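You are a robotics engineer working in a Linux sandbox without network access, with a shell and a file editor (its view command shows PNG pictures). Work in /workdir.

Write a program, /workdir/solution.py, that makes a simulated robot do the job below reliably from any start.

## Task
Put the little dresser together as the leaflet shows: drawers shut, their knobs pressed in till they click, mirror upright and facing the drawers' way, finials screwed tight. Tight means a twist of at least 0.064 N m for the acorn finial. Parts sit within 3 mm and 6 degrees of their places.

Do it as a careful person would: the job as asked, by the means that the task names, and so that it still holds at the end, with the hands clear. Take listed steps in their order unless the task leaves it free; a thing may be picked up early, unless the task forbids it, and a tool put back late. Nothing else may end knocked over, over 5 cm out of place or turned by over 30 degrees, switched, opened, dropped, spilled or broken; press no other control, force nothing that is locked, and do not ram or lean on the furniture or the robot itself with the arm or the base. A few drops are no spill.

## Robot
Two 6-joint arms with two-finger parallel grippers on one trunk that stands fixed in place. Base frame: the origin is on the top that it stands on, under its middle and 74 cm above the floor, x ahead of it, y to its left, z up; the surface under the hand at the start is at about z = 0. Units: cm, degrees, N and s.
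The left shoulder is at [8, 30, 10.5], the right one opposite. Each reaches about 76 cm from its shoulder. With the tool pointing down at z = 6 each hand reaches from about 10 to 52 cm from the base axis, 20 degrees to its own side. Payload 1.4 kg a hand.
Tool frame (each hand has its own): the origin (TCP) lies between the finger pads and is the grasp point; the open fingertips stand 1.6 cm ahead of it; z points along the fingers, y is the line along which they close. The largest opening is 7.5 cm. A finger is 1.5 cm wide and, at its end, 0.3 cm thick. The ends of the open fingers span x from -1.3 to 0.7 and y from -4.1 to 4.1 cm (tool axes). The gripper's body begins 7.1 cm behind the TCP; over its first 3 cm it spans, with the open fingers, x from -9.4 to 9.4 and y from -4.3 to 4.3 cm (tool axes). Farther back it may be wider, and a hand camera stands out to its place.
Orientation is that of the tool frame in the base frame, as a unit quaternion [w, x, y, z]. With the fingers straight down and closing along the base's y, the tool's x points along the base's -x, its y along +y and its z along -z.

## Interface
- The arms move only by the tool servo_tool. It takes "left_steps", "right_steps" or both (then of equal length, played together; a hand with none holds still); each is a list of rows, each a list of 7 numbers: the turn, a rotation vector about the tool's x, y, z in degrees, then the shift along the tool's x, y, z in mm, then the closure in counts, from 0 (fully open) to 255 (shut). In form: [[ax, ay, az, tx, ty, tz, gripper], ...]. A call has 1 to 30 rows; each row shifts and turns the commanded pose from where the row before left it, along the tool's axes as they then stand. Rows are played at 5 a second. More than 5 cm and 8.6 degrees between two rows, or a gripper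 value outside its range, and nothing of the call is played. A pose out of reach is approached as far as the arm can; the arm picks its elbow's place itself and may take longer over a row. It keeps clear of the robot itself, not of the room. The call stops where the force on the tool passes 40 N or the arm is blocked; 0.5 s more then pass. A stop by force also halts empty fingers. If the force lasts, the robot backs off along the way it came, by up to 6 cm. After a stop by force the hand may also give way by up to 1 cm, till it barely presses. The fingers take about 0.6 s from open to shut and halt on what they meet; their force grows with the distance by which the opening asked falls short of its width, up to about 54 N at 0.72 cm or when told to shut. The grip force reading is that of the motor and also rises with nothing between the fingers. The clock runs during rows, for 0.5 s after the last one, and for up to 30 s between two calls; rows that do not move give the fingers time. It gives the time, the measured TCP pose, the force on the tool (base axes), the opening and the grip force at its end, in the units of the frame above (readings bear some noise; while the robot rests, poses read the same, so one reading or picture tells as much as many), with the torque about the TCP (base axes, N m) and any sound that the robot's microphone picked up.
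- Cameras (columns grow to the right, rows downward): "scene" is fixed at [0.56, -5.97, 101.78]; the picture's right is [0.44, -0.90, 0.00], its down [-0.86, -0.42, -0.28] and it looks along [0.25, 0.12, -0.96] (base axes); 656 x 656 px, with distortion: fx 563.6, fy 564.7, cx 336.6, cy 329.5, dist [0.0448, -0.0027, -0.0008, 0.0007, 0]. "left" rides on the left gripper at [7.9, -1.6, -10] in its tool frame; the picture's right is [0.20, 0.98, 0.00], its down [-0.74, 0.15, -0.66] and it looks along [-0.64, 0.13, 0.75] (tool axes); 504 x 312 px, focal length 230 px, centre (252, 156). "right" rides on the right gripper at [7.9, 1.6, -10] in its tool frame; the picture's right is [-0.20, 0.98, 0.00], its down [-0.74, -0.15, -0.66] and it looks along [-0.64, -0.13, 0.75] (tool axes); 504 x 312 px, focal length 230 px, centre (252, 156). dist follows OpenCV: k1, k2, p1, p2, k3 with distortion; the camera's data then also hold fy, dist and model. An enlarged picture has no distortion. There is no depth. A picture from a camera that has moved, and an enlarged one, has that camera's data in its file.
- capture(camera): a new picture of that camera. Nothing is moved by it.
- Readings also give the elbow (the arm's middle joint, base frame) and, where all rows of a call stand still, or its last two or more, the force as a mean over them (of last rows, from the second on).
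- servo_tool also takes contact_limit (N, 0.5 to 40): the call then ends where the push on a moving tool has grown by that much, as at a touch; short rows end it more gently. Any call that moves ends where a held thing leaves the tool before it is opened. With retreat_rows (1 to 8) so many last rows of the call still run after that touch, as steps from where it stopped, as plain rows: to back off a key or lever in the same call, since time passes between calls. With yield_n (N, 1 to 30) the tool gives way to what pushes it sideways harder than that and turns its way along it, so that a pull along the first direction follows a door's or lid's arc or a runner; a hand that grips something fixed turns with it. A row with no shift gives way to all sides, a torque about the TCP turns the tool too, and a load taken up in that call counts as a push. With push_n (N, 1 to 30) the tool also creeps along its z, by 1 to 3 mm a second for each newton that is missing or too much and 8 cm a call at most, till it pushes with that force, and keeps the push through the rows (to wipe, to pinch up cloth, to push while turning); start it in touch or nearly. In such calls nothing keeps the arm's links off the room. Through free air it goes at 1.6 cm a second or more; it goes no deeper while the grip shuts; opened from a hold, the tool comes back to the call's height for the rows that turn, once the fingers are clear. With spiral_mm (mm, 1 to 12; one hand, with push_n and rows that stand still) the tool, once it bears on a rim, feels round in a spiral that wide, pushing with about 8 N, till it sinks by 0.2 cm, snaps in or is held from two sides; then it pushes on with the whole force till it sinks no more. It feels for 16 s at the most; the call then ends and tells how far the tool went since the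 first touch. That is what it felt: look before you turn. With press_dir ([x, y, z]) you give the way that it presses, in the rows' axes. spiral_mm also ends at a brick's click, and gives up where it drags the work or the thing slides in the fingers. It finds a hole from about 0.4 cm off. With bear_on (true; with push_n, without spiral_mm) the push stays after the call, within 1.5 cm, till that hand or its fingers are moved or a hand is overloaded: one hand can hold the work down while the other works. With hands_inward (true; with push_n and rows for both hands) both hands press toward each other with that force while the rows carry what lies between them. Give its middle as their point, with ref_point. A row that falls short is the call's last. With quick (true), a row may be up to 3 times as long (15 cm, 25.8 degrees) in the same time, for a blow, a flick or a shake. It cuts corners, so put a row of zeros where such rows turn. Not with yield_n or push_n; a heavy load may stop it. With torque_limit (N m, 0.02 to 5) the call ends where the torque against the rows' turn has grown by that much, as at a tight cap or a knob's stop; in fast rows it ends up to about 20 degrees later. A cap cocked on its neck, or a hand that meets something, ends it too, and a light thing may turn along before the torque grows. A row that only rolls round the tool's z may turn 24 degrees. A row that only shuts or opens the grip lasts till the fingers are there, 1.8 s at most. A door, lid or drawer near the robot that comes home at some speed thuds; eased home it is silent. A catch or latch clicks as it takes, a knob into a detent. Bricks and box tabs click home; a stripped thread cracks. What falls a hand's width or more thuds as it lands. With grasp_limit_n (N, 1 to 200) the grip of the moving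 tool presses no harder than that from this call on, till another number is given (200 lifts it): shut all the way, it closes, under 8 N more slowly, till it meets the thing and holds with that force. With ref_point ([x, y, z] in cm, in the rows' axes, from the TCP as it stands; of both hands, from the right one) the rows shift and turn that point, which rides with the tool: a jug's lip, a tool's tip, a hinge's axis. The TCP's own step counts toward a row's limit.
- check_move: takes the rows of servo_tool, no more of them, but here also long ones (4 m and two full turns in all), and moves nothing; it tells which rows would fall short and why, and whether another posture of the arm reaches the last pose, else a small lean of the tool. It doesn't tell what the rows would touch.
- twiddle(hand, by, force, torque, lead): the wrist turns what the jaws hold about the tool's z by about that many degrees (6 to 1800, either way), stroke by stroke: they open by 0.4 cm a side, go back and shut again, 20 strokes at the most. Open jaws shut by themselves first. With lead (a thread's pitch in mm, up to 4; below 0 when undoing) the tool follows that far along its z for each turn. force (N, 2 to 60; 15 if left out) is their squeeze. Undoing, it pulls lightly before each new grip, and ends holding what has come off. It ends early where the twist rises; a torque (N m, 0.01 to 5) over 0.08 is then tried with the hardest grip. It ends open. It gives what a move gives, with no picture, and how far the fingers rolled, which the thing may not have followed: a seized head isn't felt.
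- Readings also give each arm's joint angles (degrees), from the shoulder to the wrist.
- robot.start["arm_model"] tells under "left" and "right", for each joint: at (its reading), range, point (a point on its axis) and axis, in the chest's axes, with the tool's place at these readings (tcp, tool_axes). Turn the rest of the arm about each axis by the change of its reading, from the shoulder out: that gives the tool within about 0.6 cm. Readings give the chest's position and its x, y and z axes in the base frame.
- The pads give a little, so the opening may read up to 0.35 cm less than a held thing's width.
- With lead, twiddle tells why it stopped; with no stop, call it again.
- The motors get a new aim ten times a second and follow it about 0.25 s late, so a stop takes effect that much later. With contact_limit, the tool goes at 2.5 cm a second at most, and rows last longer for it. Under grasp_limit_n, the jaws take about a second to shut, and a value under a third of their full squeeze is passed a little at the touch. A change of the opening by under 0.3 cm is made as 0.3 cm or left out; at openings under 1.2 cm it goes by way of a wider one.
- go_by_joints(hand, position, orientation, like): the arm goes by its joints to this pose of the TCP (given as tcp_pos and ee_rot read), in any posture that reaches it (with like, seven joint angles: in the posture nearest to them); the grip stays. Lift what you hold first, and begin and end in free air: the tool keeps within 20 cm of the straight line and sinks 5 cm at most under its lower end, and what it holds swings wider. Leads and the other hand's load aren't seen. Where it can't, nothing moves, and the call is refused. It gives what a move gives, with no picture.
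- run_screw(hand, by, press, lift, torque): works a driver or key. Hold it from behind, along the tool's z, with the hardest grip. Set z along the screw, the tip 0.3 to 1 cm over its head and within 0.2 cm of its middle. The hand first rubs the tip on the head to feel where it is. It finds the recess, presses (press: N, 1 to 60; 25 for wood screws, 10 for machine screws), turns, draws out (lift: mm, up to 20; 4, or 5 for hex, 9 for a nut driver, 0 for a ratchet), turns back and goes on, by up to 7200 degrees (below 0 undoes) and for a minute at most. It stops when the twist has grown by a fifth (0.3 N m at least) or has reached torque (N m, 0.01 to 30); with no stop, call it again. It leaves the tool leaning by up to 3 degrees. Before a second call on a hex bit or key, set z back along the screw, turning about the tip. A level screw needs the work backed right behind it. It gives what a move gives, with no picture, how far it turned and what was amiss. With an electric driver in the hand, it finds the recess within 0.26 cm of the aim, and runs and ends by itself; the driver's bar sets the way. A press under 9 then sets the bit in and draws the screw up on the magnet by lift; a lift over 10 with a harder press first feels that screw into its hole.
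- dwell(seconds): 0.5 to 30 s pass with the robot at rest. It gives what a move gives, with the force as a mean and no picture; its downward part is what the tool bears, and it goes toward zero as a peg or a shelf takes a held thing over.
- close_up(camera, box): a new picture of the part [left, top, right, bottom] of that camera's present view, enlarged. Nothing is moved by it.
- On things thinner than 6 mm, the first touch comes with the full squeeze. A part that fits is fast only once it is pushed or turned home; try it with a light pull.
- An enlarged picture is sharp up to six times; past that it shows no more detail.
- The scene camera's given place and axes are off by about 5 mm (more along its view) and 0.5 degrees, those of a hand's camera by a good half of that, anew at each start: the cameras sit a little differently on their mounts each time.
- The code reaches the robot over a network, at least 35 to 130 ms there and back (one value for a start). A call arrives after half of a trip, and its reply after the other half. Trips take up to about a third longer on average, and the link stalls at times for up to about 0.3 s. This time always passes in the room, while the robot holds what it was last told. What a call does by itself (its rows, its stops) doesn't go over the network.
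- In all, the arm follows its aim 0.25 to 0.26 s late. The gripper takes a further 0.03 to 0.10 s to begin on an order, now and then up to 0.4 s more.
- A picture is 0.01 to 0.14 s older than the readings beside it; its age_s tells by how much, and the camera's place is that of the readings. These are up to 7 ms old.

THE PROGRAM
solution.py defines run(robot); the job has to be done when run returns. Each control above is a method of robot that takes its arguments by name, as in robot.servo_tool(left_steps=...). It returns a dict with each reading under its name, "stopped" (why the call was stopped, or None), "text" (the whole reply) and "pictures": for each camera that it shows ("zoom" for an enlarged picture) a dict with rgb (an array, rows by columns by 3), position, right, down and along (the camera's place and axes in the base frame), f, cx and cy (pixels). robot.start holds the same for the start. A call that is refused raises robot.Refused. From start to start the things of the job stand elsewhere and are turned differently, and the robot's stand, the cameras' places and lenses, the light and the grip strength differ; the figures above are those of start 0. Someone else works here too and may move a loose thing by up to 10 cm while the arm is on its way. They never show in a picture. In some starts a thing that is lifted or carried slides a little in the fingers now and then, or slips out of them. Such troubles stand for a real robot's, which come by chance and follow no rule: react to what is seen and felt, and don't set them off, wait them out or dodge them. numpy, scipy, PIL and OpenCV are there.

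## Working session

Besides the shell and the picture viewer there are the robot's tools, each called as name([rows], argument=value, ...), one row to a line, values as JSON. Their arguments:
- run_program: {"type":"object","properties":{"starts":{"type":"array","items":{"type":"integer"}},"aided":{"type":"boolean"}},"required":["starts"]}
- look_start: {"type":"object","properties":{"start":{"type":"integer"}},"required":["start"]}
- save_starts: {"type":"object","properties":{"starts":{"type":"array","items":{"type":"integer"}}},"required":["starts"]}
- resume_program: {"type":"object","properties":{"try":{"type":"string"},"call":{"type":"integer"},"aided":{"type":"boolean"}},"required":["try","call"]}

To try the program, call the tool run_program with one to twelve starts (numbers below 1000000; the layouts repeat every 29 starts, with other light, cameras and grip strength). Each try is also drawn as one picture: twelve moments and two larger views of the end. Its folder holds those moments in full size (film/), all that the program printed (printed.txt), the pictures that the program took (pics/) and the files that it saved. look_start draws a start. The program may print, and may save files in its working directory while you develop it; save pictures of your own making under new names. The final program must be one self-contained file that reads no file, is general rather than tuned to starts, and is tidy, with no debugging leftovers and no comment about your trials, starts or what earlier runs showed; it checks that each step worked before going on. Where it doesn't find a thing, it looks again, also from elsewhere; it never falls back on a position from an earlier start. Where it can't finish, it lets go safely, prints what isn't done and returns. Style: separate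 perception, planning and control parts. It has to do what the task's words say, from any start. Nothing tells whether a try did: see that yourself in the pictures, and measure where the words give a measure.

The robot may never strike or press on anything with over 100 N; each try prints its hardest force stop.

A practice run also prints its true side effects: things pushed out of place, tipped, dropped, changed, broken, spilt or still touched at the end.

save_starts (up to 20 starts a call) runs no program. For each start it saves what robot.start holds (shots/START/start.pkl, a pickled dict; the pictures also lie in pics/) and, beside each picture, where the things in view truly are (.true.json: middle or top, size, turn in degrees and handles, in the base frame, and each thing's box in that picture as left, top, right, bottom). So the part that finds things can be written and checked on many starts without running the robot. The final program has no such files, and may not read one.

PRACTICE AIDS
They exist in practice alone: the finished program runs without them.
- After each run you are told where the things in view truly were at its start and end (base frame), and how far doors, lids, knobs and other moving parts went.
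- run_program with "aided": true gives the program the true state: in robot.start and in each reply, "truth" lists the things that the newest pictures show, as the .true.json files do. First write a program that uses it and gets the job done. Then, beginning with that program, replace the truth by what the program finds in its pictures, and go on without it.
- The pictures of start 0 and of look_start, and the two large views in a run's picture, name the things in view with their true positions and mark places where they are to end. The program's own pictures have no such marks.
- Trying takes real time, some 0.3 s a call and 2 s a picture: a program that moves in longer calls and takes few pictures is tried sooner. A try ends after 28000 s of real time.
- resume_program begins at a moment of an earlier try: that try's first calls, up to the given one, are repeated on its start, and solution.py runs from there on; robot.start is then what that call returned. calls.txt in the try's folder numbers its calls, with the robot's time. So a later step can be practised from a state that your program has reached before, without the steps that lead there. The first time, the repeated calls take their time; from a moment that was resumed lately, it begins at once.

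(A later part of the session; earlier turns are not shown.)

```bash
cd /workdir; cat src/00_head.py src/10_geom.py src/30_vision.py
```

```text
"""Assembles the little dresser with two arms.

The file has five parts: geometry (shapes of the kit and of the robot), perception (fitting those shapes to
pictures), planning (kinematics, clearances, paths), control (moving a soft arm exactly) and the job itself.
Lengths are in cm and angles in degrees unless a name says otherwise. Poses are 4 x 4 matrices.
"""
import itertools

import cv2
import numpy as np
from scipy.spatial.transform import Rotation


# ======================================================================================================
# Geometry: poses and shapes
# ======================================================================================================

EX, EY, EZ = np.eye(3)


def unit(v):
    v = np.asarray(v, float)
    return v / np.maximum(np.linalg.norm(v, axis=-1, keepdims=True), 1e-12)


def norm(v):
    return float(np.linalg.norm(v))


def wrap(angle):
    return (angle + 180.0) % 360.0 - 180.0


def rotation(vector):
    """Rotation matrix of a rotation vector in radians."""
    return cv2.Rodrigues(np.asarray(vector, float))[0]


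def rotvec(matrix):
    """Rotation vector, in radians, of a rotation matrix."""
    return Rotation.from_matrix(matrix[:3, :3]).as_rotvec()


def pose(position=(0, 0, 0), axes=None):
    result = np.eye(4)
    result[:3, 3] = position
    if axes is not None:
        result[:3, :3] = axes
    return result


def shift(x=0.0, y=0.0, z=0.0):
    return pose((x, y, z))


def turn(axis, degrees):
    return pose(axes=rotation(unit(axis) * np.radians(degrees)))


def turn_about(point, axis, degrees):
    return pose(point) @ turn(axis, degrees) @ pose(-np.asarray(point, float))


def flat(x, y, z, yaw):
    return shift(x, y, z) @ turn(EZ, yaw)


def inverse(frame):
    return pose(-frame[:3, :3].T @ frame[:3, 3], frame[:3, :3].T)


def apply(frame, points):
    return np.asarray(points, float) @ frame[:3, :3].T + frame[:3, 3]


def yaw_of(frame):
    return float(np.degrees(np.arctan2(frame[1, 0], frame[0, 0])))


def angle_between(a, b):
    return float(np.degrees(np.arccos(np.clip(unit(a) @ unit(b), -1, 1))))


def difference(a, b):
    """Shift and rotation vector (radians) that lead from pose a to pose b, in a's axes."""
    step = inverse(a) @ b
    return np.r_[step[:3, 3], rotvec(step)]


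def displaced(frame, step):
    return frame @ pose(step[:3], rotation(step[3:]))


def distance(a, b):
    """How far apart two poses are, in cm and in degrees."""
    step = difference(a, b)
    return norm(step[:3]), float(np.degrees(norm(step[3:])))


def blend(a, b, share):
    return displaced(a, difference(a, b) * share)


TEAL, CREAM, WOOD, BRASS, FELT, STEEL, GLASS, DARK, CORK, UNKNOWN = range(10)


class Solid:
    """A convex piece spanned by two rings of corners."""

    def __init__(self, ring_a, ring_b, material, outlined=True):
        a, b = np.asarray(ring_a, float), np.asarray(ring_b, float)
        self.corners, self.material = np.vstack([a, b]), material
        middle = self.corners.mean(0)
        a_next, b_next = np.roll(a, -1, 0), np.roll(b, -1, 0)
        caps = [np.cross(r - r.mean(0), np.roll(r, -1, 0) - r.mean(0)).sum(0) for r in (a, b)]
        normals = unit(np.vstack([np.cross(b_next - a, b - a_next), caps]))
        on_face = np.vstack([(a + b + a_next + b_next) / 4, a.mean(0), b.mean(0)])
        normals *= np.sign(np.sum(normals * (on_face - middle), 1))[:, None]
        self.planes = np.c_[normals, np.sum(normals * on_face, 1)]
        sides, count = normals[:-2], len(a)
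        self.edges = np.stack([np.vstack([a, b, a]), np.vstack([a_next, b_next, b]),
                               np.vstack([sides, sides, sides]),
                               np.vstack([[normals[-2]] * count, [normals[-1]] * count, np.roll(sides, 1, 0)])], 1)
        if not outlined:
            self.edges = self.edges[:0]


def prism(outline, axis, start, end, material):
    """A convex outline drawn out along the axis 0, 1 or 2."""
    return [Solid(*(np.insert(np.asarray(outline, float), axis, level, 1) for level in (start, end)), material)]


def box(xs, ys, zs, material):
    return prism([(xs[0], ys[0]), (xs[1], ys[0]), (xs[1], ys[1]), (xs[0], ys[1])], 2, zs[0], zs[1], material)


def walls(outer_x, outer_y, inner_x, inner_y, zs, material):
    """A block with a rectangular hole through it."""
    return (box((outer_x[0], inner_x[0]), outer_y, zs, material) + box((inner_x[1], outer_x[1]), outer_y, zs, material)
            + box(inner_x, (outer_y[0], inner_y[0]), zs, material) + box(inner_x, (inner_y[1], outer_y[1]), zs, material))


def lathe(profile, material, frame=np.eye(4), sides=20):
    """A turned piece from pairs of radius and height along the frame's z."""
    angles = np.arange(sides) * 2 * np.pi / sides
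    circle = np.c_[np.cos(angles), np.sin(angles)] * (1 + (np.pi / sides) ** 2 / 3)
    rings = [apply(frame, np.c_[circle * radius, np.full(sides, height)]) for radius, height in profile]
    return [Solid(rings[i], rings[i + 1], material) for i in range(len(rings) - 1) if profile[i][1] != profile[i + 1][1]]


def span(half, middle=0.0):
    return middle - half, middle + half


class Shape:
    """A set of convex pieces, laid out for casting rays and for finding edges."""

    def __init__(self, solids):
        self.solids = solids
        self.corners = np.vstack([s.corners for s in solids])
        self.edges = np.vstack([s.edges for s in solids])
        self.materials = np.array([s.material for s in solids])
        self.planes = np.tile([0.0, 0.0, 0.0, 1e3], (len(solids), max(len(s.planes) for s in solids), 1))
        for planes, solid in zip(self.planes, solids):
            planes[:len(solid.planes)] = solid.planes
        self.low = np.array([s.corners.min(0) for s in solids])
        self.high = np.array([s.corners.max(0) for s in solids])
        self.middle = (self.low.min(0) + self.high.max(0)) / 2
        self.radius = float(np.linalg.norm(self.corners - self.middle, axis=1).max())

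    def cast(self, origin, rays):
        """Distance along each unit ray to the first hit, with that face's material and normal."""
        depth, material, normal = np.full(len(rays), np.inf), np.full(len(rays), UNKNOWN), np.zeros((len(rays), 3))
        offset = self.middle - origin
        near = np.flatnonzero(offset @ offset - np.maximum(rays @ offset, 0) ** 2 < self.radius ** 2)
        centres, radii = (self.low + self.high) / 2 - origin, np.linalg.norm(self.high - self.low, axis=1) / 2
        ray, piece = np.nonzero(np.sum(centres ** 2, 1) - (rays[near] @ centres.T) ** 2 < radii ** 2)
        if not len(ray):
            return depth, material, normal
        ray = near[ray]
        slope = np.einsum('pkc,pc->pk', self.planes[piece, :, :3], rays[ray])
        reach = (self.planes[:, :, 3] - self.planes[:, :, :3] @ origin)[piece] / np.where(np.abs(slope) < 1e-9, 1e-9, slope)
        entries = np.where(slope <= -1e-9, reach, -np.inf)
        face, entry = entries.argmax(1), entries.max(1)
        hits = np.flatnonzero((entry < np.where(slope > -1e-9, reach, np.inf).min(1)) & (entry > 0))
        hits = hits[np.argsort(-entry[hits])]
        depth[ray[hits]], material[ray[hits]] = entry[hits], self.materials[piece[hits]]
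        normal[ray[hits]] = self.planes[piece[hits], face[hits], :3]
        return depth, material, normal


# ======================================================================================================
# Perception: fitting shapes to pictures
# ======================================================================================================

# Looks of each material in neutral light: log brightness, log red over green, log blue over green.
LOOKS = np.array([(-0.35, -0.62, 0.03), (0.55, 0.06, -0.10), (0.25, 0.24, -0.40), (-0.05, 0.28, -1.00),
                  (-0.45, 0.66, 0.20), (0.30, 0.00, 0.00), (0.00, 0.00, 0.00), (-1.00, 0.00, 0.00),
                  (0.00, 0.33, -0.33), (0.00, 0.00, 0.00)])


class Node:
    """A frame whose pose is estimated: a hand, a camera or a part. A child rides with its parent."""

    def __init__(self, name, local=np.eye(4), shape=None, parent=None):
        self.name, self.shape, self.parent = name, shape, parent
        self.local, self.cov = local.copy(), np.zeros((6, 6))

    @property
    def pose(self):
        return self.local if self.parent is None else self.parent.pose @ self.local

    def chain(self):
        return [self] + (self.parent.chain() if self.parent else [])

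    def place(self, frame, cm=None, degrees=None):
        """Sets the pose in the base frame and, if given, how unsure it is along and about its own axes."""
        self.local = frame.copy() if self.parent is None else inverse(self.parent.pose) @ frame
        if cm is not None:
            self.cov = np.zeros((6, 6))
            self.doubt(cm, degrees)

    def doubt(self, cm, degrees):
        self.cov = self.cov + np.diag(np.r_[np.broadcast_to(cm, 3), np.radians(np.broadcast_to(degrees, 3))] ** 2)

    def attach(self, parent):
        frame, self.parent = self.pose, parent
        self.place(frame)


class View:
    """A picture with its lens. The camera's node has x to the right, y down and z along the view."""

    def __init__(self, picture, camera, white=(0.0, 0.0)):
        self.camera, self.rgb = camera, np.ascontiguousarray(picture['rgb'])
        self.focal = np.array([picture['f'], picture.get('fy', picture['f'])], float)
        self.centre = np.array([picture['cx'], picture['cy']], float) - 0.5
        if picture.get('dist') is not None:
            lens = np.array([[self.focal[0], 0, self.centre[0]], [0, self.focal[1], self.centre[1]], [0, 0, 1]])
            self.rgb = cv2.undistort(self.rgb, lens, np.asarray(picture['dist'], float))
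        self.size = np.array(self.rgb.shape[1::-1])
        smooth = cv2.GaussianBlur(self.rgb.astype(np.float32), (0, 0), 0.7)
        logs = np.log(smooth + 12)
        self.looks = np.dstack([np.log(smooth @ np.float32([0.3, 0.59, 0.11]) + 20),
                                logs[..., 0] - logs[..., 1] - white[0], logs[..., 2] - logs[..., 1] - white[1]])
        self.looks = self.looks.astype(np.float32)

    def project(self, points):
        """Pixels and depths of points in the base frame."""
        local = apply(inverse(self.camera.pose), points)
        return local[..., :2] / np.maximum(local[..., 2:], 1e-3) * self.focal + self.centre, local[..., 2]

    def rays(self, pixels):
        plane = (np.asarray(pixels, float) - self.centre) / self.focal
        return unit(np.concatenate([plane, np.ones_like(plane[..., :1])], -1) @ self.camera.pose[:3, :3].T)

    def on_level(self, pixels, height):
        eye, rays = self.camera.pose[:3, 3], self.rays(pixels)
        return eye + rays * ((height - eye[2]) / np.minimum(rays[..., 2:], -1e-3))

    def inside(self, pixels, border=0):
        return np.all((pixels >= border) & (pixels <= self.size - 1 - border), -1)

    def sample(self, pixels, image=None):
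        pixels = np.asarray(pixels, np.float32)
        return cv2.remap(self.looks if image is None else image, pixels[..., 0], pixels[..., 1], cv2.INTER_LINEAR,
                         borderMode=cv2.BORDER_REPLICATE)


def cast(nodes, eye, rays):
    """What rays meet first among the nodes: distance, index of the node, material and normal."""
    depth, owner = np.full(len(rays), 1e3), np.full(len(rays), -1)
    material, normal = np.full(len(rays), UNKNOWN), np.zeros((len(rays), 3))
    for index, node in enumerate(nodes):
        frame = node.pose
        far, stuff, face = node.shape.cast(apply(inverse(frame), eye), rays @ frame[:3, :3])
        first = far < depth
        depth[first], owner[first], material[first] = far[first], index, stuff[first]
        normal[first] = face[first] @ frame[:3, :3].T
    return depth, owner, material, normal


class Outline:
    """Points on the edges of one part that a view should show, with the change of looks across each."""

    def __init__(self, view, node, scene, spacing=4.0, most=450):
        self.view, self.node = view, node
        frame, eye = node.pose, view.camera.pose[:3, 3]
        edges = node.shape.edges
        toward = apply(inverse(frame), eye) - edges[:, 0]
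        front = np.einsum('nkc,nc->nk', edges[:, 2:], toward) > 0
        sharp = np.sum(edges[:, 2] * edges[:, 3], 1) < 0.87
        ends, depths = view.project(apply(frame, edges[:, :2]))
        usable = np.where(sharp, front.any(1), front[:, 0] != front[:, 1]) & (depths.max(1) > 2)
        lengths = np.where(usable, np.minimum(np.linalg.norm(ends[:, 1] - ends[:, 0], axis=1), 1500), 0)
        total = np.r_[0, np.cumsum(lengths)]
        marks = np.arange(spacing / 2, total[-1], spacing)
        self.edge = np.searchsorted(total, marks) - 1
        self.share = (marks - total[self.edge]) / lengths[self.edge]
        self.points = edges[self.edge, 0] + self.share[:, None] * (edges[self.edge, 1] - edges[self.edge, 0])
        self.tangents = unit(edges[self.edge, 1] - edges[self.edge, 0])
        pixels, depths = view.project(apply(frame, self.points))
        chosen = np.flatnonzero(view.inside(pixels, 3) & (depths > 2))
        self._keep(chosen[np.linspace(0, len(chosen) - 1, min(len(chosen), 4 * most)).astype(int)])
        self._classify(scene, eye)
        self._keep(np.linspace(0, len(self.points) - 1, min(len(self.points), most)).astype(int))

    def _keep(self, chosen):
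        for name in ('edge', 'share', 'points', 'tangents', 'change', 'materials', 'fringe'):
            if hasattr(self, name):
                setattr(self, name, getattr(self, name)[chosen])

    def _classify(self, scene, eye):
        """Casts rays to both sides of each point and keeps the points where the two sides differ."""
        world = apply(self.node.pose, self.points)
        pixels, normals = self.in_picture()
        offsets = np.array([-0.25, 0.25, -1.6, 1.6])
        rays = self.view.rays(pixels[None] + offsets[:, None, None] * normals[None]).reshape(-1, 3)
        depth, owner, material, normal = cast(scene, eye, rays)
        depth, owner, material = (a.reshape(4, -1) for a in (depth, owner, material))
        normal = normal.reshape(4, -1, 3)
        far = np.linalg.norm(world - eye, axis=1)
        slack = 0.03 + 2.5 * far / self.view.focal[0]
        own = owner == scene.index(self.node)
        seen = (own[:2] & (np.abs(depth[:2] - far) < slack)).any(0) & (depth[:2] > far - slack).all(0)
        jump = np.abs(depth[0] - depth[1]) > 2 * slack
        differs = jump | (material[0] != material[1]) | (np.sum(normal[0] * normal[1], 1) < 0.8)
        clear = (own[2:] | (depth[2:] > far - 4 * slack)).all(0)
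        looks = LOOKS[material[2:]]
        looks[..., 0] += 0.45 * (np.clip(normal[2:, :, 2], -0.5, 1) - 1)
        self.change, self.materials = looks[1] - looks[0], material[2:].T
        self.fringe = ~own[2:].all(0)
        self._keep(np.flatnonzero(seen & differs & clear))

    def in_picture(self):
        """Pixels of the points and the unit normals of their edges."""
        frame = self.node.pose
        pixels = self.view.project(apply(frame, self.points))[0]
        along = unit(self.view.project(apply(frame, self.points + 0.01 * self.tangents))[0] - pixels)
        return pixels, np.c_[-along[:, 1], along[:, 0]]

    def response(self, slope):
        """How well changes of looks (points by places by 3) agree with what each edge should show."""
        tint = self.change[:, None, 1:]
        size = np.linalg.norm(tint, axis=2)
        known = (self.materials != UNKNOWN).all(1) & (self.materials != GLASS).all(1)
        hue = np.sum(slope[..., 1:] * tint, 2) / np.maximum(size, 1e-6)
        light, expected = slope[..., 0], self.change[:, None, 0]
        light = np.where(known[:, None] & (np.abs(expected) > 0.3) & (light * expected < 0), 0.35, 1.0) * np.abs(light)
        tinted = known[:, None] & (size > 0.25)
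        agreed = np.clip(hue / (0.04 * size + 1e-6), 0.15, 1)
        return np.where(tinted, agreed * np.hypot(light, np.maximum(hue, 0)),
                        np.hypot(light, 0.6 * np.linalg.norm(slope[..., 1:], axis=2)))

    def search(self, reach):
        """Finds the strongest edges within reach (pixels) across each point."""
        pixels, normals = self.in_picture()
        steps = np.arange(-int(reach) - 2, int(reach) + 3)
        line = pixels[:, None] + steps[None, :, None] * normals[:, None]
        along = np.c_[normals[:, 1], -normals[:, 0]][:, None]
        profile = sum(self.view.sample(line + k * along) for k in (-1.5, 0, 1.5)) / 3
        strength = self.response((profile[:, 2:] - profile[:, :-2]) / 2) * self.view.inside(line[:, 1:-1], 1)
        left, mid, right = strength[:, :-2], strength[:, 1:-1], strength[:, 2:]
        peaks = np.where((mid > left) & (mid >= right), mid, 0)
        best = np.argsort(-peaks / (1 + np.abs(steps[2:-2]) / (2.0 * reach)), 1)[:, :4]
        left, mid, right, peaks = (np.take_along_axis(a, best, 1) for a in (left, mid, right, peaks))
        self.normals, self.anchor = normals, pixels
        self.found = steps[2:-2][best] + 0.5 * (left - right) / np.minimum(left - 2 * mid + right, -1e-9) * (peaks > 0)
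        self.trust = peaks ** 2 / (peaks ** 2 + 0.03 ** 2) * (0.4 + 0.6 * peaks / np.maximum(peaks.max(1, keepdims=True), 1e-6))

    def misfit(self, width):
        """Distance (pixels) from each point to its likeliest edge, and the weight that it deserves."""
        moved = np.sum((self.view.project(apply(self.node.pose, self.points))[0] - self.anchor) * self.normals, 1)
        gaps = self.found - moved[:, None]
        weights = self.trust / (1 + (gaps / width) ** 2) ** 2
        best = weights.argmax(1)[:, None]
        return np.take_along_axis(gaps, best, 1)[:, 0], np.take_along_axis(weights, best, 1)[:, 0]

    def jacobian(self, free):
        """Motion of each point across its edge for small steps of the free nodes."""
        camera = self.view.camera.pose
        world = apply(self.node.pose, self.points)
        local = apply(inverse(camera), world)
        across = self.normals * self.view.focal / local[:, 2:]
        pull = np.c_[across, -np.sum(across * local[:, :2], 1) / local[:, 2]] @ camera[:3, :3].T
        result = np.zeros((len(world), 6 * len(free)))
        for index, node in enumerate(free):
            sign = (node in self.node.chain()) - (node in self.view.camera.chain())
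            if sign:
                frame = node.pose
                result[:, 6 * index:6 * index + 6] = sign * np.c_[pull @ frame[:3, :3],
                                                                  np.cross(world - frame[:3, 3], pull) @ frame[:3, :3]]
        return result


def fit(pairs, scene, free, reaches=(10, 5, 3), commit=True, priors=None):
    """Moves the free nodes so that the edges of each (view, part) pair lie on the picture's edges.

    Each node's covariance holds it near its prior pose. Returns, for each part, the share of its outline that was
    found and the number of points on it."""
    priors = priors or [node.local.copy() for node in free]
    held = np.zeros((6 * len(free),) * 2)
    for index, node in enumerate(free):
        held[6 * index:6 * index + 6, 6 * index:6 * index + 6] = np.linalg.inv(node.cov + 1e-10 * np.eye(6))
    outlines, information = [], held
    for reach in reaches:
        outlines = [o for o in (Outline(view, node, scene) for view, node in pairs) if len(o.points) > 3]
        for outline in outlines:
            outline.search(reach)
        for width in np.geomspace(reach * 0.8, max(reach * 0.25, 0.8), 5):
            information = held.copy()
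            pull = -held @ np.concatenate([difference(prior, node.local) for prior, node in zip(priors, free)])
            for outline in outlines:
                gaps, weights = outline.misfit(width)
                jacobian = outline.jacobian(free)
                weighted = jacobian.T * weights / (1.0 + 0.5 * width) ** 2
                information += weighted @ jacobian
                pull += weighted @ gaps
            step = np.linalg.solve(information, pull)
            for index, node in enumerate(free):
                node.local = displaced(node.local, step[6 * index:6 * index + 6])
    if commit:
        cov = np.linalg.inv(information)
        for index, node in enumerate(free):
            node.cov = cov[6 * index:6 * index + 6, 6 * index:6 * index + 6]
    scores = {}
    for outline in outlines:
        found, count = scores.get(outline.node, (0.0, 0))
        scores[outline.node] = found + outline.misfit(2.0)[1].sum(), count + len(outline.points)
    fit.outlines = outlines
    return {node: (found / count, count) for node, (found, count) in scores.items()}
```

```bash
cd /workdir; cat src/40_plan.py dev/models0.py dev/D.json dev/lib.py dev/build.py dev/base.py
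```

```text
# ======================================================================================================
# Planning: kinematics, clearances and paths
# ======================================================================================================

DOWN = pose(axes=np.diag([-1.0, 1.0, -1.0]))
JOINTS = [0, 1, 3, 4, 5, 6]
SQUARE = np.array([0.0, 0.0, 90.0, 90.0, 90.0, 0.0])
JOINT_AXES = np.array([EZ, EY, EY, EY, EX, EZ])
OPEN = 7.5


def tool_at(position, heading, tilt=0.0):
    """Tool pose with the fingers down, then raised by tilt toward heading. The camera is on the other side."""
    return pose(position) @ turn(EZ, heading) @ turn(EY, -tilt) @ DOWN


class Kinematics:
    """One arm. Joint angles are counted from the square posture, about the axes JOINT_AXES."""

    def __init__(self, model, chest):
        at, points, axes = (np.array(model[key], float)[JOINTS] for key in ('at', 'point', 'axis'))
        motion, self.points, self.signs = np.eye(4), np.zeros((6, 3)), np.zeros(6)
        for i in range(6):
            self.points[i] = apply(motion, points[i]) + chest
            self.signs[i] = np.sign(motion[:3, :3] @ axes[i] @ JOINT_AXES[i])
            motion = motion @ turn_about(points[i], axes[i], SQUARE[i] - at[i])
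        self.points[:, 1] = self.points[0, 1]
        self.points[4, 0] = self.points[5, 0] = self.points[3, 0]
        self.tool = pose(apply(motion, model['tcp']) + chest) @ DOWN
        self.tool[1, 3] = self.points[0, 1]
        self.limits = np.sort((np.array(model['range'], float)[JOINTS] - SQUARE[:, None]) * self.signs[:, None], 1)

    def from_readings(self, angles):
        return (np.array(angles, float)[JOINTS] - SQUARE) * self.signs

    def links(self, joints):
        """For postures (n by 6), the motion of each link from the square posture (n by 6 by 4 by 4)."""
        joints = np.radians(np.atleast_2d(joints))
        steps = np.tile(np.eye(4), (len(joints), 6, 1, 1))
        for i, axis in enumerate(JOINT_AXES.argmax(1)):
            a, b = (axis + 1) % 3, (axis + 2) % 3
            steps[:, i, a, a] = steps[:, i, b, b] = np.cos(joints[:, i])
            steps[:, i, b, a], steps[:, i, a, b] = np.sin(joints[:, i]), -np.sin(joints[:, i])
            steps[:, i, :3, 3] = self.points[i] - steps[:, i, :3, :3] @ self.points[i]
            if i:
                steps[:, i] = steps[:, i - 1] @ steps[:, i]
        return steps

    def forward(self, joints):
        tools = self.links(joints)[:, 5] @ self.tool
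        return tools if np.ndim(joints) > 1 else tools[0]

    def jacobian(self, joints):
        """Shift (cm) and turn (radians) of the tool, in base axes, for each degree of each joint."""
        links = self.links(joints)[0]
        axes = np.einsum('iab,ib->ia', links[:, :3, :3], JOINT_AXES)
        points = np.einsum('iab,ib->ia', links[:, :3, :3], self.points) + links[:, :3, 3]
        return np.radians(np.c_[np.cross(axes, (links[5] @ self.tool)[:3, 3] - points), axes].T)

    def solve(self, tools):
        """The posture for each tool pose, whatever the joint limits; NaN where it is too far."""
        base, shoulder, elbow, pitch, wrist = self.points[:5]
        motion = np.asarray(tools) @ inverse(self.tool)
        centre = motion[..., :3, :3] @ wrist + motion[..., :3, 3] - base
        azimuth = np.arctan2(centre[..., 1], centre[..., 0])
        cos, sin = np.cos(azimuth)[..., None], np.sin(azimuth)[..., None]
        row_x = cos * motion[..., 0, :3] + sin * motion[..., 1, :3]
        row_y = cos * motion[..., 1, :3] - sin * motion[..., 0, :3]
        slope = np.arctan2(row_x[..., 2], motion[..., 2, 2])
        drop = pitch[2] - wrist[2]
        out = np.hypot(centre[..., 0], centre[..., 1]) + drop * np.sin(slope) - (shoulder - base)[0]
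        up = centre[..., 2] + drop * np.cos(slope) - (shoulder - base)[2]
        upper, fore = norm(elbow - shoulder), norm(pitch - elbow)
        bend = (out ** 2 + up ** 2 - upper ** 2 - fore ** 2) / (2 * upper * fore)
        bend = np.arccos(np.where(np.abs(bend) < 1, bend, np.nan))
        lean = np.arctan2(out, up) - np.arctan2(fore * np.sin(bend), upper + fore * np.cos(bend))
        bend = bend - np.arctan2((pitch - elbow)[0], (pitch - elbow)[2])
        return wrap(np.degrees(np.stack([azimuth, lean, bend, slope - lean - bend, -np.arcsin(np.clip(row_y[..., 2], -1, 1)),
                                         np.arctan2(row_y[..., 0], row_y[..., 1])], -1)))

    def slack(self, joints):
        """Degrees left to the nearest joint limit; below zero if the posture is impossible."""
        room = np.minimum(joints - self.limits[:, 0], self.limits[:, 1] - joints).min(-1)
        return np.where(np.isnan(room), -99.0, room)


def beads(start, end, count, radius):
    return np.c_[np.linspace(start, end, count), np.full(count, radius)]


def finger_beads(gap):
    """Spheres that fill both fingers, in the tool's frame."""
    rows = []
    for z, back, count, thick in ((1.45, -0.7, 4, 0.32), (0.9, -1.25, 4, 0.42), (0.3, -1.85, 5, 0.52), (-0.4, -2.5, 5, 0.64),
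                                  (-1.2, -3.2, 5, 0.85), (-2.1, -4.1, 5, 1.2), (-3.2, -5.3, 5, 1.7), (-4.7, -8.2, 6, 2.3)):
        for side in (-1, 1):
            y = side * (gap + thick) / 2
            rows.append(beads((0.65 - thick / 2, y, z), (back + thick / 3, y, z), count, thick / 2))
    return np.vstack(rows)


def gripper_beads(gap, camera_y):
    """Spheres that fill the gripper's body and its camera, in the tool's frame."""
    width = max(3.1, gap / 2 + 1.4)
    return np.vstack([beads((-0.5, y, -6.6), (-8.3, y, -6.6), 5, 1.45) for y in np.linspace(-width, width, 5)]
                     + [beads((-4.4, 0, -10), (-4.4, 0, -13), 2, 3.6), beads((-8.4, 0, -9.5), (-8.4, 0, -9.5), 1, 2.2),
                        beads((0, 0.3 * camera_y, -11.5), (6.5, camera_y, -11.2), 5, 1.1),
                        beads((8.7, 1.1 * camera_y, -10.9), (8.7, 1.1 * camera_y, -10.9), 1, 2.1)])


def moved_beads(frames, spheres):
    """Spheres (m by 4) carried by frames (n by 4 by 4), as n by m by 4."""
    centres = np.einsum('nab,mb->nma', frames[:, :3, :3], spheres[:, :3]) + frames[:, None, :3, 3]
    return np.concatenate([centres, np.broadcast_to(spheres[None, :, 3:], centres.shape[:2] + (1,))], 2)


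def bead_gaps(a, b):
    """Least gap between two sets of spheres, for each of n postures."""
    apart = np.linalg.norm(a[..., :, None, :3] - b[..., None, :, :3], axis=-1)
    return (apart - a[..., :, None, 3] - b[..., None, :, 3]).min((-1, -2))


def box_gaps(spheres, obstacles, horizon=4.0):
    """Least gap between spheres (n by m by 4) and the obstacles, each a pose with boxes (k by low, high by 3)."""
    listed = spheres.reshape(-1, 4)
    gaps = np.full(len(listed), horizon)
    for frame, boxes in obstacles:
        local = (listed[:, :3] - frame[:3, 3]) @ frame[:3, :3]
        reach = listed[:, 3:] + horizon
        near = np.flatnonzero(np.all((local > boxes[:, 0].min(0) - reach) & (local < boxes[:, 1].max(0) + reach), 1))
        if len(near):
            beyond = np.maximum(boxes[:, 0] - local[near, None], local[near, None] - boxes[:, 1])
            apart = np.linalg.norm(np.maximum(beyond, 0), axis=2) + np.minimum(beyond.max(2), 0)
            gaps[near] = np.minimum(gaps[near], apart.min(1) - listed[near, 3])
    return gaps.reshape(spheres.shape[:2]).min(1)


class Body:
    """The room that one arm takes up."""

    def __init__(self, kinematics, camera_y):
        self.kinematics, self.camera_y = kinematics, camera_y
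        base, shoulder, elbow, pitch, wrist = kinematics.points[:5]
        self.parts = [(0, np.vstack([beads(base - 3 * EZ, base, 2, 4.3), beads(shoulder, shoulder, 1, 4.8)])),
                      (1, beads(shoulder + 5 * EZ, elbow - 4 * EZ, 6, 3.7)),
                      (2, np.vstack([beads(elbow, elbow + (3, 0, 5), 2, 5.2), beads(elbow + (8, 0, 6), pitch, 6, 3.8)])),
                      (3, np.vstack([beads(wrist + 4.5 * EX, wrist + 7.3 * EX, 2, 3.8), beads(wrist, pitch + (4, 0, -2), 2, 3.8)]))]

    def spheres(self, joints, gap):
        """Spheres of the arm, of the gripper's body and of the fingers, and the tool's poses."""
        links = self.kinematics.links(joints)
        tools = links[:, 5] @ self.kinematics.tool
        arm = np.concatenate([moved_beads(links[:, link], spheres) for link, spheres in self.parts], 1)
        return arm, moved_beads(tools, gripper_beads(gap, self.camera_y)), moved_beads(tools, finger_beads(gap)), tools


class Room:
    """What one arm has to keep clear of, for a given opening and load."""

    def __init__(self, body, obstacles, others, gap, load=None, touchable=()):
        self.body, self.obstacles, self.others, self.gap, self.load = body, obstacles, others, gap, load
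        self.touchable = list(touchable)

    def clearance(self, joints):
        """Least gap for each posture. The arm and the gripper's body are asked for more than fingers and load."""
        joints = np.atleast_2d(joints)
        slack = self.body.kinematics.slack(joints)
        result = np.minimum(slack, -1.0)
        valid = slack >= 0
        if valid.any():
            arm, gripper, fingers, tools = self.body.spheres(joints[valid], self.gap)
            if self.load is not None:
                fingers = np.concatenate([fingers, moved_beads(tools, self.load)], 1)
            hand, bulk = np.concatenate([gripper, fingers[:, ::3]], 1), np.concatenate([arm[:, 3:], gripper], 1)
            result[valid] = np.min([box_gaps(bulk, self.obstacles + self.touchable) - 0.3, box_gaps(fingers, self.obstacles),
                                    bead_gaps(hand, arm[:, :9]) + 0.3,
                                    bead_gaps(np.concatenate([arm, hand], 1), self.others) - 0.3], 0)
        return result

    def between(self, a, b, step=1.2):
        """Postures on the straight way through joint space, about a step (cm) apart."""
        count = int(np.abs(b - a) @ [0.8, 0.8, 0.6, 0.5, 0.35, 0.2] / step / 1.4) + 2
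        return np.linspace(a, b, count)

    def passable(self, a, b, margin):
        postures = self.between(a, b)
        return all(len(part) == 0 or self.clearance(part).min() >= margin for part in (postures[3::6], postures))

    def path(self, start, goal, margin=1.2):
        """Postures that lead from start to goal by straight moves with a margin all round, or None."""
        ways_out = [self._way_out(end, margin) for end in (start, goal)]
        if ways_out[0] is None or ways_out[1] is None:
            return None
        middle = self._search(ways_out[0][-1], ways_out[1][-1], margin)
        return None if middle is None else ways_out[0][:-1] + middle + ways_out[1][-2::-1]

    def _way_out(self, joints, margin):
        """A short straight move from a tight place to one with the margin."""
        here = self.clearance(joints)[0]
        if here >= margin:
            return [joints]
        kinematics = self.body.kinematics
        tool = kinematics.forward(joints)
        directions = [EZ, -tool[:3, 2]] + [unit(EZ * up + flat(0, 0, 0, a)[:3, 0]) for up in (1, 0) for a in range(0, 360, 45)]
        best = None
        for direction in directions:
            line = kinematics.solve([pose(direction * d) @ tool for d in np.arange(0.5, 9, 0.5)])
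            line = np.clip(line, kinematics.limits[:, 0] + 0.5, kinematics.limits[:, 1] - 0.5)
            gaps = self.clearance(line)
            if (gaps >= margin).any():
                end = int(np.argmax(gaps >= margin))
                cost = np.sum(margin - gaps[:end]) + 20 * max(0, min(here, 0.5) - gaps[:end + 1].min())
                if best is None or cost < best[0]:
                    best = cost, [joints] + list(line[1:end:2]) + [line[end]]
        return None if best is None else best[1]

    def _search(self, start, goal, margin):
        if self.passable(start, goal, margin):
            return [start, goal]
        for share in (0.3, 0.6, 1.0):
            raised = [end + share * np.array([0, -14, -12, -10, 0, 0]) for end in (start, goal)]
            way = [start] + raised + [goal]
            if all(self.passable(a, b, margin) for a, b in zip(way, way[1:])):
                return self._shortened(way, margin)
        random = np.random.default_rng(0)
        low = np.minimum(start, goal) - [25, 30, 30, 35, 25, 30]
        high = np.maximum(start, goal) + [25, 15, 15, 10, 25, 30]
        trees = [[[start]], [[goal]]]
        for count in range(300):
            grown, other = trees[count % 2], trees[1 - count % 2]
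            aim = random.uniform(low, high)
            branch = min(grown, key=lambda way: norm(way[-1] - aim))
            postures = self.between(branch[-1], aim)[1:]
            blocked = np.flatnonzero(self.clearance(postures) < margin + 0.1)
            reached = blocked[0] - 2 if len(blocked) else len(postures) - 1
            if reached < 0:
                continue
            grown.append(branch + [postures[reached]])
            partner = min(other, key=lambda way: norm(way[-1] - postures[reached]))
            if self.passable(postures[reached], partner[-1], margin):
                way = grown[-1] + partner[::-1]
                return self._shortened(way[::-1] if count % 2 else way, margin)
        return None

    def _shortened(self, way, margin):
        result, index = [way[0]], 0
        while index < len(way) - 1:
            index = next(k for k in range(len(way) - 1, index, -1) if k == index + 1 or self.passable(way[index], way[k], margin))
            result.append(way[index])
        return result

D=dict(
 c_w=11.4,c_d=5.65,c_top=7.4,c_tz=6.6,c_bw=11.0,c_bf=-5.25,c_bb=5.25,c_z0=1.0,c_z1=1.7,c_z2=5.9,c_ox=10.3,c_dv=0.35,
 s_x=9.0,s_y=2.7,s_o=1.5,s_h=0.62,s_z=8.6,sl_x=6.1,sl_w=0.45,sl_y=2.7,sl_z=6.6,
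 d_fw=5.2,d_ft=0.8,d_fz0=-2.3,d_fz1=2.3,d_w=4.8,d_wi=4.3,d_z0=-2.0,d_z1=2.0,d_fi=0.5,d_len=9.8,d_bi=9.2,d_bo=9.7,d_fl=-1.5,d_hr=0.3,d_hz=0.0,
 p_t=0.6,p_z0=2.2,p_z1=4.2,p_b=0.8,p_z2=10.5,p_z3=14.6,p_z4=15.5,p_sr=0.3,p_cx=1.8,p_co=0.55,p_ci=0.35,p_cz0=11.4,p_cz1=11.6,p_cz2=12.9,
 p_r0=0.5,p_h0=4.5,p_r1=0.72,p_h1=5.3,p_r2=0.7,p_h2=6.5,p_r3=0.45,p_h3=9.5,p_r4=0.6,p_h4=9.9,p_r5=0.45,p_h5=10.2,
 m_w=6.7,m_f=-0.6,m_m=0.3,m_b=0.6,m_s=9.5,m_t=14.4,m_fr=1.0,m_pz=8.0,m_pr=0.25,m_px=7.9,m_py=0.0,m_g=0.1,m_e=2.0,
 r_w=6.0,r_t=0.4,r_h=3.5,r_s=1.8,r_h1=3.2,r_h2=3.0,r_x1=1.35,r_x2=3.8,
 k_r=1.0,k_r0=0.75,k_z0=-2.1,k_z1=-1.85,k_z2=-1.0,k_z3=-0.75,k_rn=0.45,k_z4=-0.35,k_rc=0.65,k_z5=-0.15,k_rp=0.28,k_z6=1.1,k_r3=0.6,
 f_r0=0.85,f_z1=0.15,f_r2=0.6,f_z2=0.7,f_r3=1.0,f_z3=1.3,f_r4=1.2,f_z4=1.9,f_r5=1.1,f_z5=2.5,f_r6=0.7,f_z6=3.0,f_r7=0.15,f_z7=3.4,f_r1=0.85,
 g_x1=0.7,g_x0=-0.75,g_z=1.6,g_t=0.3,g_zb=-5.2,g_tb=2.0,g_wx=-5.2,g_wz=-2.5,g_x1b=0.7,
 h_px=0.0,h_py=-9.5,h_pw=5.0,h_pd=2.0,h_pz=2.0,
)
class O:
    def __init__(s,d): s.__dict__.update(d)
def chest(d):
    d=O(d); S=[]
    S+=walls(span(d.c_w),span(d.c_d),span(d.sl_x),span(d.sl_w,d.sl_y),(d.c_tz,d.c_top),TEAL)
    S+=box(span(d.c_bw),(d.c_bf,d.c_bb),(d.c_z2,d.c_tz),TEAL)+box(span(d.c_bw),(d.c_bf,d.c_bb),(d.c_z0,d.c_z1),TEAL)
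    for xs in ((-d.c_bw,-d.c_ox),span(d.c_dv),(d.c_ox,d.c_bw)): S+=box(xs,(d.c_bf,d.c_bb),(d.c_z1,d.c_z2),TEAL)
    S+=box(span(d.c_bw),(d.c_bb-0.6,d.c_bb),(d.c_z1,d.c_z2),TEAL)
    for s in (-1,1): S+=walls(span(d.s_o,s*d.s_x),span(d.s_o,d.s_y),span(d.s_h,s*d.s_x),span(d.s_h,d.s_y),(d.c_top,d.s_z),TEAL)
    return S
def drawer(d):
    d=O(d)
    S=box(span(d.d_fw),(-d.d_ft,0),(d.d_fz0,d.d_fz1),CREAM)
    S+=box((-d.d_w,-d.d_wi),(0,d.d_len),(d.d_z0,d.d_z1),WOOD)+box((d.d_wi,d.d_w),(0,d.d_len),(d.d_z0,d.d_z1),WOOD)
    S+=box(span(d.d_wi),(0,d.d_fi),(d.d_z0,d.d_z1),WOOD)+box(span(d.d_wi),(d.d_bi,d.d_bo),(d.d_z0,d.d_z1),WOOD)
    S+=box(span(d.d_wi),(d.d_fi,d.d_bi),(d.d_z0,d.d_fl),FELT)
    S+=lathe([(d.d_hr,0),(d.d_hr,0.004)],DARK,shift(0,-d.d_ft,d.d_hz)@turn(EX,90),12)
    return S
def post(d):
    d=O(d)
    S=box(span(d.p_t),span(d.p_t),(0,d.p_z0),WOOD)+box(span(d.p_b),span(d.p_b),(d.p_z0,d.p_z1),TEAL)+box(span(d.p_b),span(d.p_b),(d.p_z2,d.p_z3),TEAL)
    S+=lathe([(0.75,d.p_z1),(d.p_r0,d.p_h0),(d.p_r1,d.p_h1),(d.p_r2,d.p_h2),(d.p_r3,d.p_h3),(d.p_r4,d.p_h4),(d.p_r5,d.p_h5),(0.7,d.p_z2)],TEAL)
    S+=lathe([(d.p_sr,d.p_z3),(d.p_sr,d.p_z4-0.1),(d.p_sr-0.1,d.p_z4)],STEEL)
    S+=box((d.p_b,d.p_cx),span(d.p_co),(d.p_cz0,d.p_cz1),BRASS)
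    for s in (-1,1): S+=prism([(s*d.p_ci,d.p_cz1),(s*d.p_co,d.p_cz1),(s*d.p_co,d.p_cz2),(s*d.p_ci,d.p_cz2-0.3)],0,d.p_b,d.p_cx,BRASS)
    return S
def mirror(d):
    d=O(d); a=np.linspace(0,np.pi,19); se=lambda v:np.sign(v)*np.abs(v)**(2/d.m_e)
    out=np.vstack([[(d.m_w,0)],np.c_[d.m_w*se(np.cos(a)),d.m_s+(d.m_t-d.m_s)*se(np.sin(a))],[(-d.m_w,0)]])
    inn=np.vstack([[(d.m_w-d.m_fr,d.m_fr)],np.c_[(d.m_w-d.m_fr)*se(np.cos(a)),d.m_s+(d.m_t-d.m_s-d.m_fr)*se(np.sin(a))],[(-d.m_w+d.m_fr,d.m_fr)]])
    S=prism(out,1,d.m_m,d.m_b,WOOD)+prism(inn,1,d.m_g,d.m_m,GLASS)
    for i in range(len(out)): S+=prism([out[i-1],out[i],inn[i],inn[i-1]],1,d.m_f,d.m_m,CREAM)
    for s in (-1,1): S+=lathe([(d.m_pr,d.m_w),(d.m_pr,d.m_px)],BRASS,shift(0,d.m_py,d.m_pz)@turn(EY,90*s),12)
    return S
def rail(d):
    d=O(d); S=[]; a=np.linspace(0,np.pi,9)
    for x0,x1,h in ((-d.r_w,-d.r_x2,d.r_h2),(-d.r_x2,-d.r_x1,d.r_h1),(-d.r_x1,d.r_x1,d.r_h),(d.r_x1,d.r_x2,d.r_h1),(d.r_x2,d.r_w,d.r_h2)):
        S+=prism(np.vstack([[(x1,0)],np.c_[(x0+x1)/2+(x1-x0)/2*np.cos(a),d.r_s+(h-d.r_s)*np.sin(a)],[(x0,0)]]),1,-d.r_t,d.r_t,CREAM)
    return S
def knob(d):
    d=O(d)
    return lathe([(d.k_r0,d.k_z0),(d.k_r,d.k_z1),(d.k_r,d.k_z2),(d.k_r3,d.k_z3),(d.k_rn,d.k_z3+0.05),(d.k_rn,d.k_z4),(d.k_rc,d.k_z5),(d.k_rc,0),(d.k_rp,0),(d.k_rp,d.k_z6-0.1),(d.k_rp-0.08,d.k_z6)],BRASS)
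def finial(d):
    d=O(d)
    return lathe([(d.f_r0,0),(d.f_r1,d.f_z1),(d.f_r2,d.f_z2),(d.f_r3,d.f_z3),(d.f_r4,d.f_z4),(d.f_r5,d.f_z5),(d.f_r6,d.f_z6),(d.f_r7,d.f_z7)],CREAM)
D.update(g_yi=0.0,g_yb=0.25,g_z2=-4.0,g_x2=-7.0,g_t1=1.5,g_t2=1.9,g_tw=1.0,g_tw2=1.3,g_x3=-9.3,g_zc=-5.9,g_r=0.25,g_gap=0.0)
def fingers(d,gap=7.5):
    d=O(d); S=[]
    for s in (-1,1):
        def ring(z,x0,t,tw,dx=0):
            f=(d.g_z-z)/(d.g_z-d.g_zb); yi=gap/2+d.g_yi+(d.g_yb-d.g_yi)*f; x1=d.g_x1+(d.g_x1b-d.g_x1)*f-dx
            return [(x1,s*yi,z),(x1,s*(gap/2+t),z),(x0+dx,s*(gap/2+tw),z),(x0+dx,s*yi,z)]
        rs=[ring(d.g_z,d.g_x0,d.g_t,d.g_t,d.g_r*0.6),ring(d.g_z-0.3,d.g_x0-0.3,d.g_t+0.08,d.g_t+0.06),ring(d.g_wz,d.g_wx,d.g_t1,d.g_tw),ring(d.g_z2,d.g_x2,d.g_t2,d.g_tw2),ring(d.g_zb,d.g_x3,d.g_tb,d.g_tb)]
        S+=[Solid(rs[i],rs[i+1],DARK) for i in range(len(rs)-1)]
    return S
D.update(g_a=0.27,g_b=0.04,g_c=0.04,g_zb=-5.0,g_t=0.3,g_x1b=0.7,g_rr=0.3,g_yi=0.0)
def fingers(d,gap=7.5):
    d=O(d); S=[]
    for s in (-1,1):
        for out in ([(d.g_x1-0.3,d.g_z),(d.g_x1,d.g_z-d.g_rr),(d.g_x1b,d.g_zb),(d.g_x2,d.g_zb),(d.g_x0,d.g_z)],):
            x,z=np.array(out).T
            S.append(Solid(np.c_[x,s*(gap/2+d.g_yi+d.g_c*(1.6-z)),z],np.c_[x,s*(gap/2+d.g_t+d.g_a*(1.6-z)+d.g_b*x),z],DARK))
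    return S
D.update(g_zk=-0.3,g_tk=0.65,g_tb=2.3,g_yk=0.05,g_yb=0.35,g_sl=1.05)
def fingers(d,gap=7.5):
    d=O(d); S=[]
    for s in (-1,1):
        def ring(z,yi,t,r=0):
            x1=d.g_x1+(d.g_x1b-d.g_x1)*(1.6-z)/6.6-r; x0=d.g_x0-(1.6-z)*d.g_sl
            return [(x1,s*(gap/2+yi),z),(x1,s*(gap/2+t),z),(x0,s*(gap/2+t),z),(x0,s*(gap/2+yi),z)]
        rs=[ring(d.g_z,d.g_yi,d.g_t,0.1),ring(d.g_zk,d.g_yk,d.g_tk),ring(d.g_zb,d.g_yb,d.g_tb)]
        S+=[Solid(rs[i],rs[i+1],DARK) for i in range(len(rs)-1)]
    return S
{"c_w": 11.4, "c_d": 5.6607797659742065, "c_top": 7.5123686319776715, "c_tz": 6.760128454156676, "c_bw": 10.994185138170216, "c_bf": -5.496561345185101, "c_bb": 5.458618240291936, "c_z0": 1.221162928384468, "c_z1": 1.8948904877106727, "c_z2": 6.039961462644582, "c_ox": 10.248603471830954, "c_dv": 0.37084312744115805, "s_x": 8.812581117337645, "s_y": 2.372136502552324, "s_o": 1.481925001813414, "s_h": 0.6194861612059531, "s_z": 8.6, "sl_x": 6.045539776557237, "sl_w": 0.45, "sl_y": 2.37, "sl_z": 6.6, "d_fw": 5.2, "d_ft": 0.9979519616556007, "d_fz0": -2.2388116795737725, "d_fz1": 2.3, "d_w": 4.8484014715870885, "d_wi": 4.3361846044735906, "d_z0": -1.9961972738532061, "d_z1": 1.8865699754487402, "d_fi": 0.5009609272845755, "d_len": 9.625597930038998, "d_bi": 8.998895610633921, "d_bo": 9.478762800718249, "d_fl": -1.4778084733345476, "d_hr": 0.3, "d_hz": 0.13401316451614376, "p_t": 0.6, "p_z0": 2.2, "p_z1": 4.2, "p_b": 0.8, "p_z2": 10.5, "p_z3": 14.6, "p_z4": 15.5, "p_sr": 0.3, "p_cx": 1.8, "p_co": 0.55, "p_ci": 0.35, "p_cz0": 11.4, "p_cz1": 11.6, "p_cz2": 12.9, "p_r0": 0.5, "p_h0": 4.5, "p_r1": 0.72, "p_h1": 5.3, "p_r2": 0.7, "p_h2": 6.5, "p_r3": 0.45, "p_h3": 9.5, "p_r4": 0.6, "p_h4": 9.9, "p_r5": 0.45, "p_h5": 10.2, "m_w": 6.7, "m_f": -0.6, "m_m": 0.3, "m_b":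 0.6, "m_s": 9.5, "m_t": 14.4, "m_fr": 1.0, "m_pz": 8.0, "m_pr": 0.25, "m_px": 7.9, "m_py": 0.0, "m_g": 0.1, "m_e": 2.0, "r_w": 6.0, "r_t": 0.4, "r_h": 3.5, "r_s": 1.8, "r_h1": 3.2, "r_h2": 3.0, "r_x1": 1.35, "r_x2": 3.8, "k_r": 1.0, "k_r0": 0.75, "k_z0": -2.1, "k_z1": -1.85, "k_z2": -1.0, "k_z3": -0.75, "k_rn": 0.45, "k_z4": -0.35, "k_rc": 0.65, "k_z5": -0.15, "k_rp": 0.28, "k_z6": 1.1, "k_r3": 0.6, "f_r0": 0.85, "f_z1": 0.15, "f_r2": 0.6, "f_z2": 0.7, "f_r3": 1.0, "f_z3": 1.3, "f_r4": 1.2, "f_z4": 1.9, "f_r5": 1.1, "f_z5": 2.5, "f_r6": 0.7, "f_z6": 3.0, "f_r7": 0.15, "f_z7": 3.4, "f_r1": 0.85, "g_x1": 0.7, "g_x0": -0.75, "g_z": 1.767471590006877, "g_t": 0.3054254981676893, "g_zb": -5.614212047670752, "g_tb": 2.6852089312416636, "g_wx": -5.2, "g_wz": -2.5, "g_x1b": 0.6431832499551486, "h_px": 0.0, "h_py": -9.5, "h_pw": 5.0, "h_pd": 2.0, "h_pz": 2.0, "g_yi": 0.01997723159995822, "g_yb": 0.37730639415136524, "g_z2": -4.0, "g_x2": -7.129752173169648, "g_t1": 1.5, "g_t2": 1.9, "g_tw": 1.0, "g_tw2": 1.3, "g_x3": -9.3, "g_zc": -5.9, "g_r": 0.25, "g_gap": 0.0, "g_a": 0.4312785945305083, "g_b": -0.0642642424290834, "g_c": 0.06708444923957753, "g_rr": 0.19397450314522477, "g_zk": -0.8211107798515026, "g_tk": 0.6756101506925557, "g_yk": 0.057938404718954936, "g_sl": 0.8143071152465513}import sys,pickle,json,time,os
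sys.path.insert(0,'/workdir/dev')
for _f in ('src/00_head.py','src/10_geom.py','src/30_vision.py','src/40_plan.py','dev/models0.py'): exec(compile(open('/workdir/'+_f).read(),_f,'exec'))
from mont import mont
np.set_printoptions(precision=2,suppress=True,linewidth=200)
if os.path.exists('/workdir/dev/D.json'): D.update(json.load(open('/workdir/dev/D.json')))
def campose(p):
    R=Rotation.from_matrix(np.c_[p['right'],p['down'],p['along']]).as_matrix(); return pose(p['position'],R)
def draw(view,nodes,scene,up=1,res=False):
    im=cv2.resize(view.rgb,None,fx=up,fy=up,interpolation=cv2.INTER_CUBIC)
    for n in nodes:
        o=Outline(view,n,scene,spacing=4/up,most=3000)
        if len(o.points)==0: continue
        for u in o.in_picture()[0]:
            x,y=np.round((u+0.5)*up-0.5).astype(int); im[y,x]=(255,255,0) if im[y,x].mean()<150 else (255,0,0)
    return im
MAKE={'little teal chest':'chest','little drawer':'drawer','scalloped rail':'rail','mirror post':'post','arched mirror':'mirror','brass drawer knob':'knob','acorn finial':'finial'}
def truepose(t):
    k=MAKE[t['name']]; c=np.array(t['centre'],float); F=flat(*c,t['yaw'])
    if k=='chest': return F@shift(z=-4.3)
    if k=='drawer': return F@turn(EX,-1.8)@shift(y=-4.3)
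    if k=='rail': return F@shift(z=-1.75)
    if k=='post': return F@shift(-0.5,0,-7.75)
    if k=='mirror': return F@shift(z=-7.2)
    if k=='knob': return F@turn(EX,-90)@shift(z=0.5)
    if k=='finial': return F@turn(EX,t['tilt'])@shift(z=-1.7)
import sys,glob,json
# usage: build.py [files...]  (default: all of src)
fs=sys.argv[1:] or sorted(glob.glob('/workdir/src/*.py'))
t=''
for f in fs:
    t+= ('D.update(%s)\n'%open(f).read()) if f.endswith('.json') else open(f).read()
open('/workdir/solution.py','w').write(t.rstrip('\n')+'\n'); compile(t,'solution.py','exec')
import numpy as np, pickle
from scipy.spatial.transform import Rotation as Rot
np.set_printoptions(precision=2,suppress=True,linewidth=200)
def rv(v): return Rot.from_rotvec(v).as_matrix()
def Rx(a): return rv([np.radians(a),0,0])
def Ry(a): return rv([0,np.radians(a),0])
def Rz(a): return rv([0,0,np.radians(a)])
DOWN=np.diag([-1.,1,-1])
def tool(yaw,tilt=0,roll=0): return Rz(yaw)@Ry(-tilt)@DOWN@Rz(roll)
def quat(q): return Rot.from_quat([q[1],q[2],q[3],q[0]]).as_matrix()
LOG=[]
class H:
    def __init__(s,robot,side):
        s.r=robot; s.side=side; s.read(robot.start); s.cp=s.p.copy(); s.cR=s.R.copy(); s.g=0
    def read(s,r):
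        s.p=np.array(r[s.side+'_tcp_pos']); s.R=quat(r[s.side+'_ee_rot']); s.q=np.array(r[s.side+'_joint angles']); s.last=r
    def go(s,p,R,g=None,step=2.5,hold=0,**kw):
        if g is not None: s.g=g
        p=np.array(p,float); w=Rot.from_matrix(s.cR.T@R).as_rotvec()
        n=int(max(1,np.ceil(np.linalg.norm(p-s.cp)/step),np.ceil(np.degrees(np.linalg.norm(w))/7)))
        rows=[];Rc=s.cR
        for i in range(n):
            rows.append(list(np.degrees(w)/n)+list(Rc.T@(p-s.cp)/n*10)+[s.g]); Rc=Rc@rv(w/n)
        rows+=[[0]*6+[s.g]]*hold
        for i in range(0,len(rows),30):
            r=s.r.servo_tool(**{s.side+'_steps':[[float(x) for x in a] for a in rows[i:i+30]]},**kw)
        s.cp=p; s.cR=R; s.read(r)
        print(s.side,'t',r['t'],'cmd',p,'err',s.p-p,np.degrees(Rot.from_matrix(s.R@R.T).as_rotvec()),'q',s.q,'F',r[s.side+'_force'],r['stopped'],[k for k in r if 'reach' in k])
        return r
    def snap(s,name,box=None,cam=None):
        cam=cam or s.side
        r=s.r.capture(camera=cam) if box is None else s.r.close_up(camera=cam,box=box)
        pic=r['pictures'][cam if box is None else 'zoom']
        LOG.append(dict(name=name,side=s.side,cam=cam,pic=pic,p=s.p,R=s.R,q=s.q,box=box,g=s.g))
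        return pic
def save(): pickle.dump(LOG,open('log.pkl','wb'))
```

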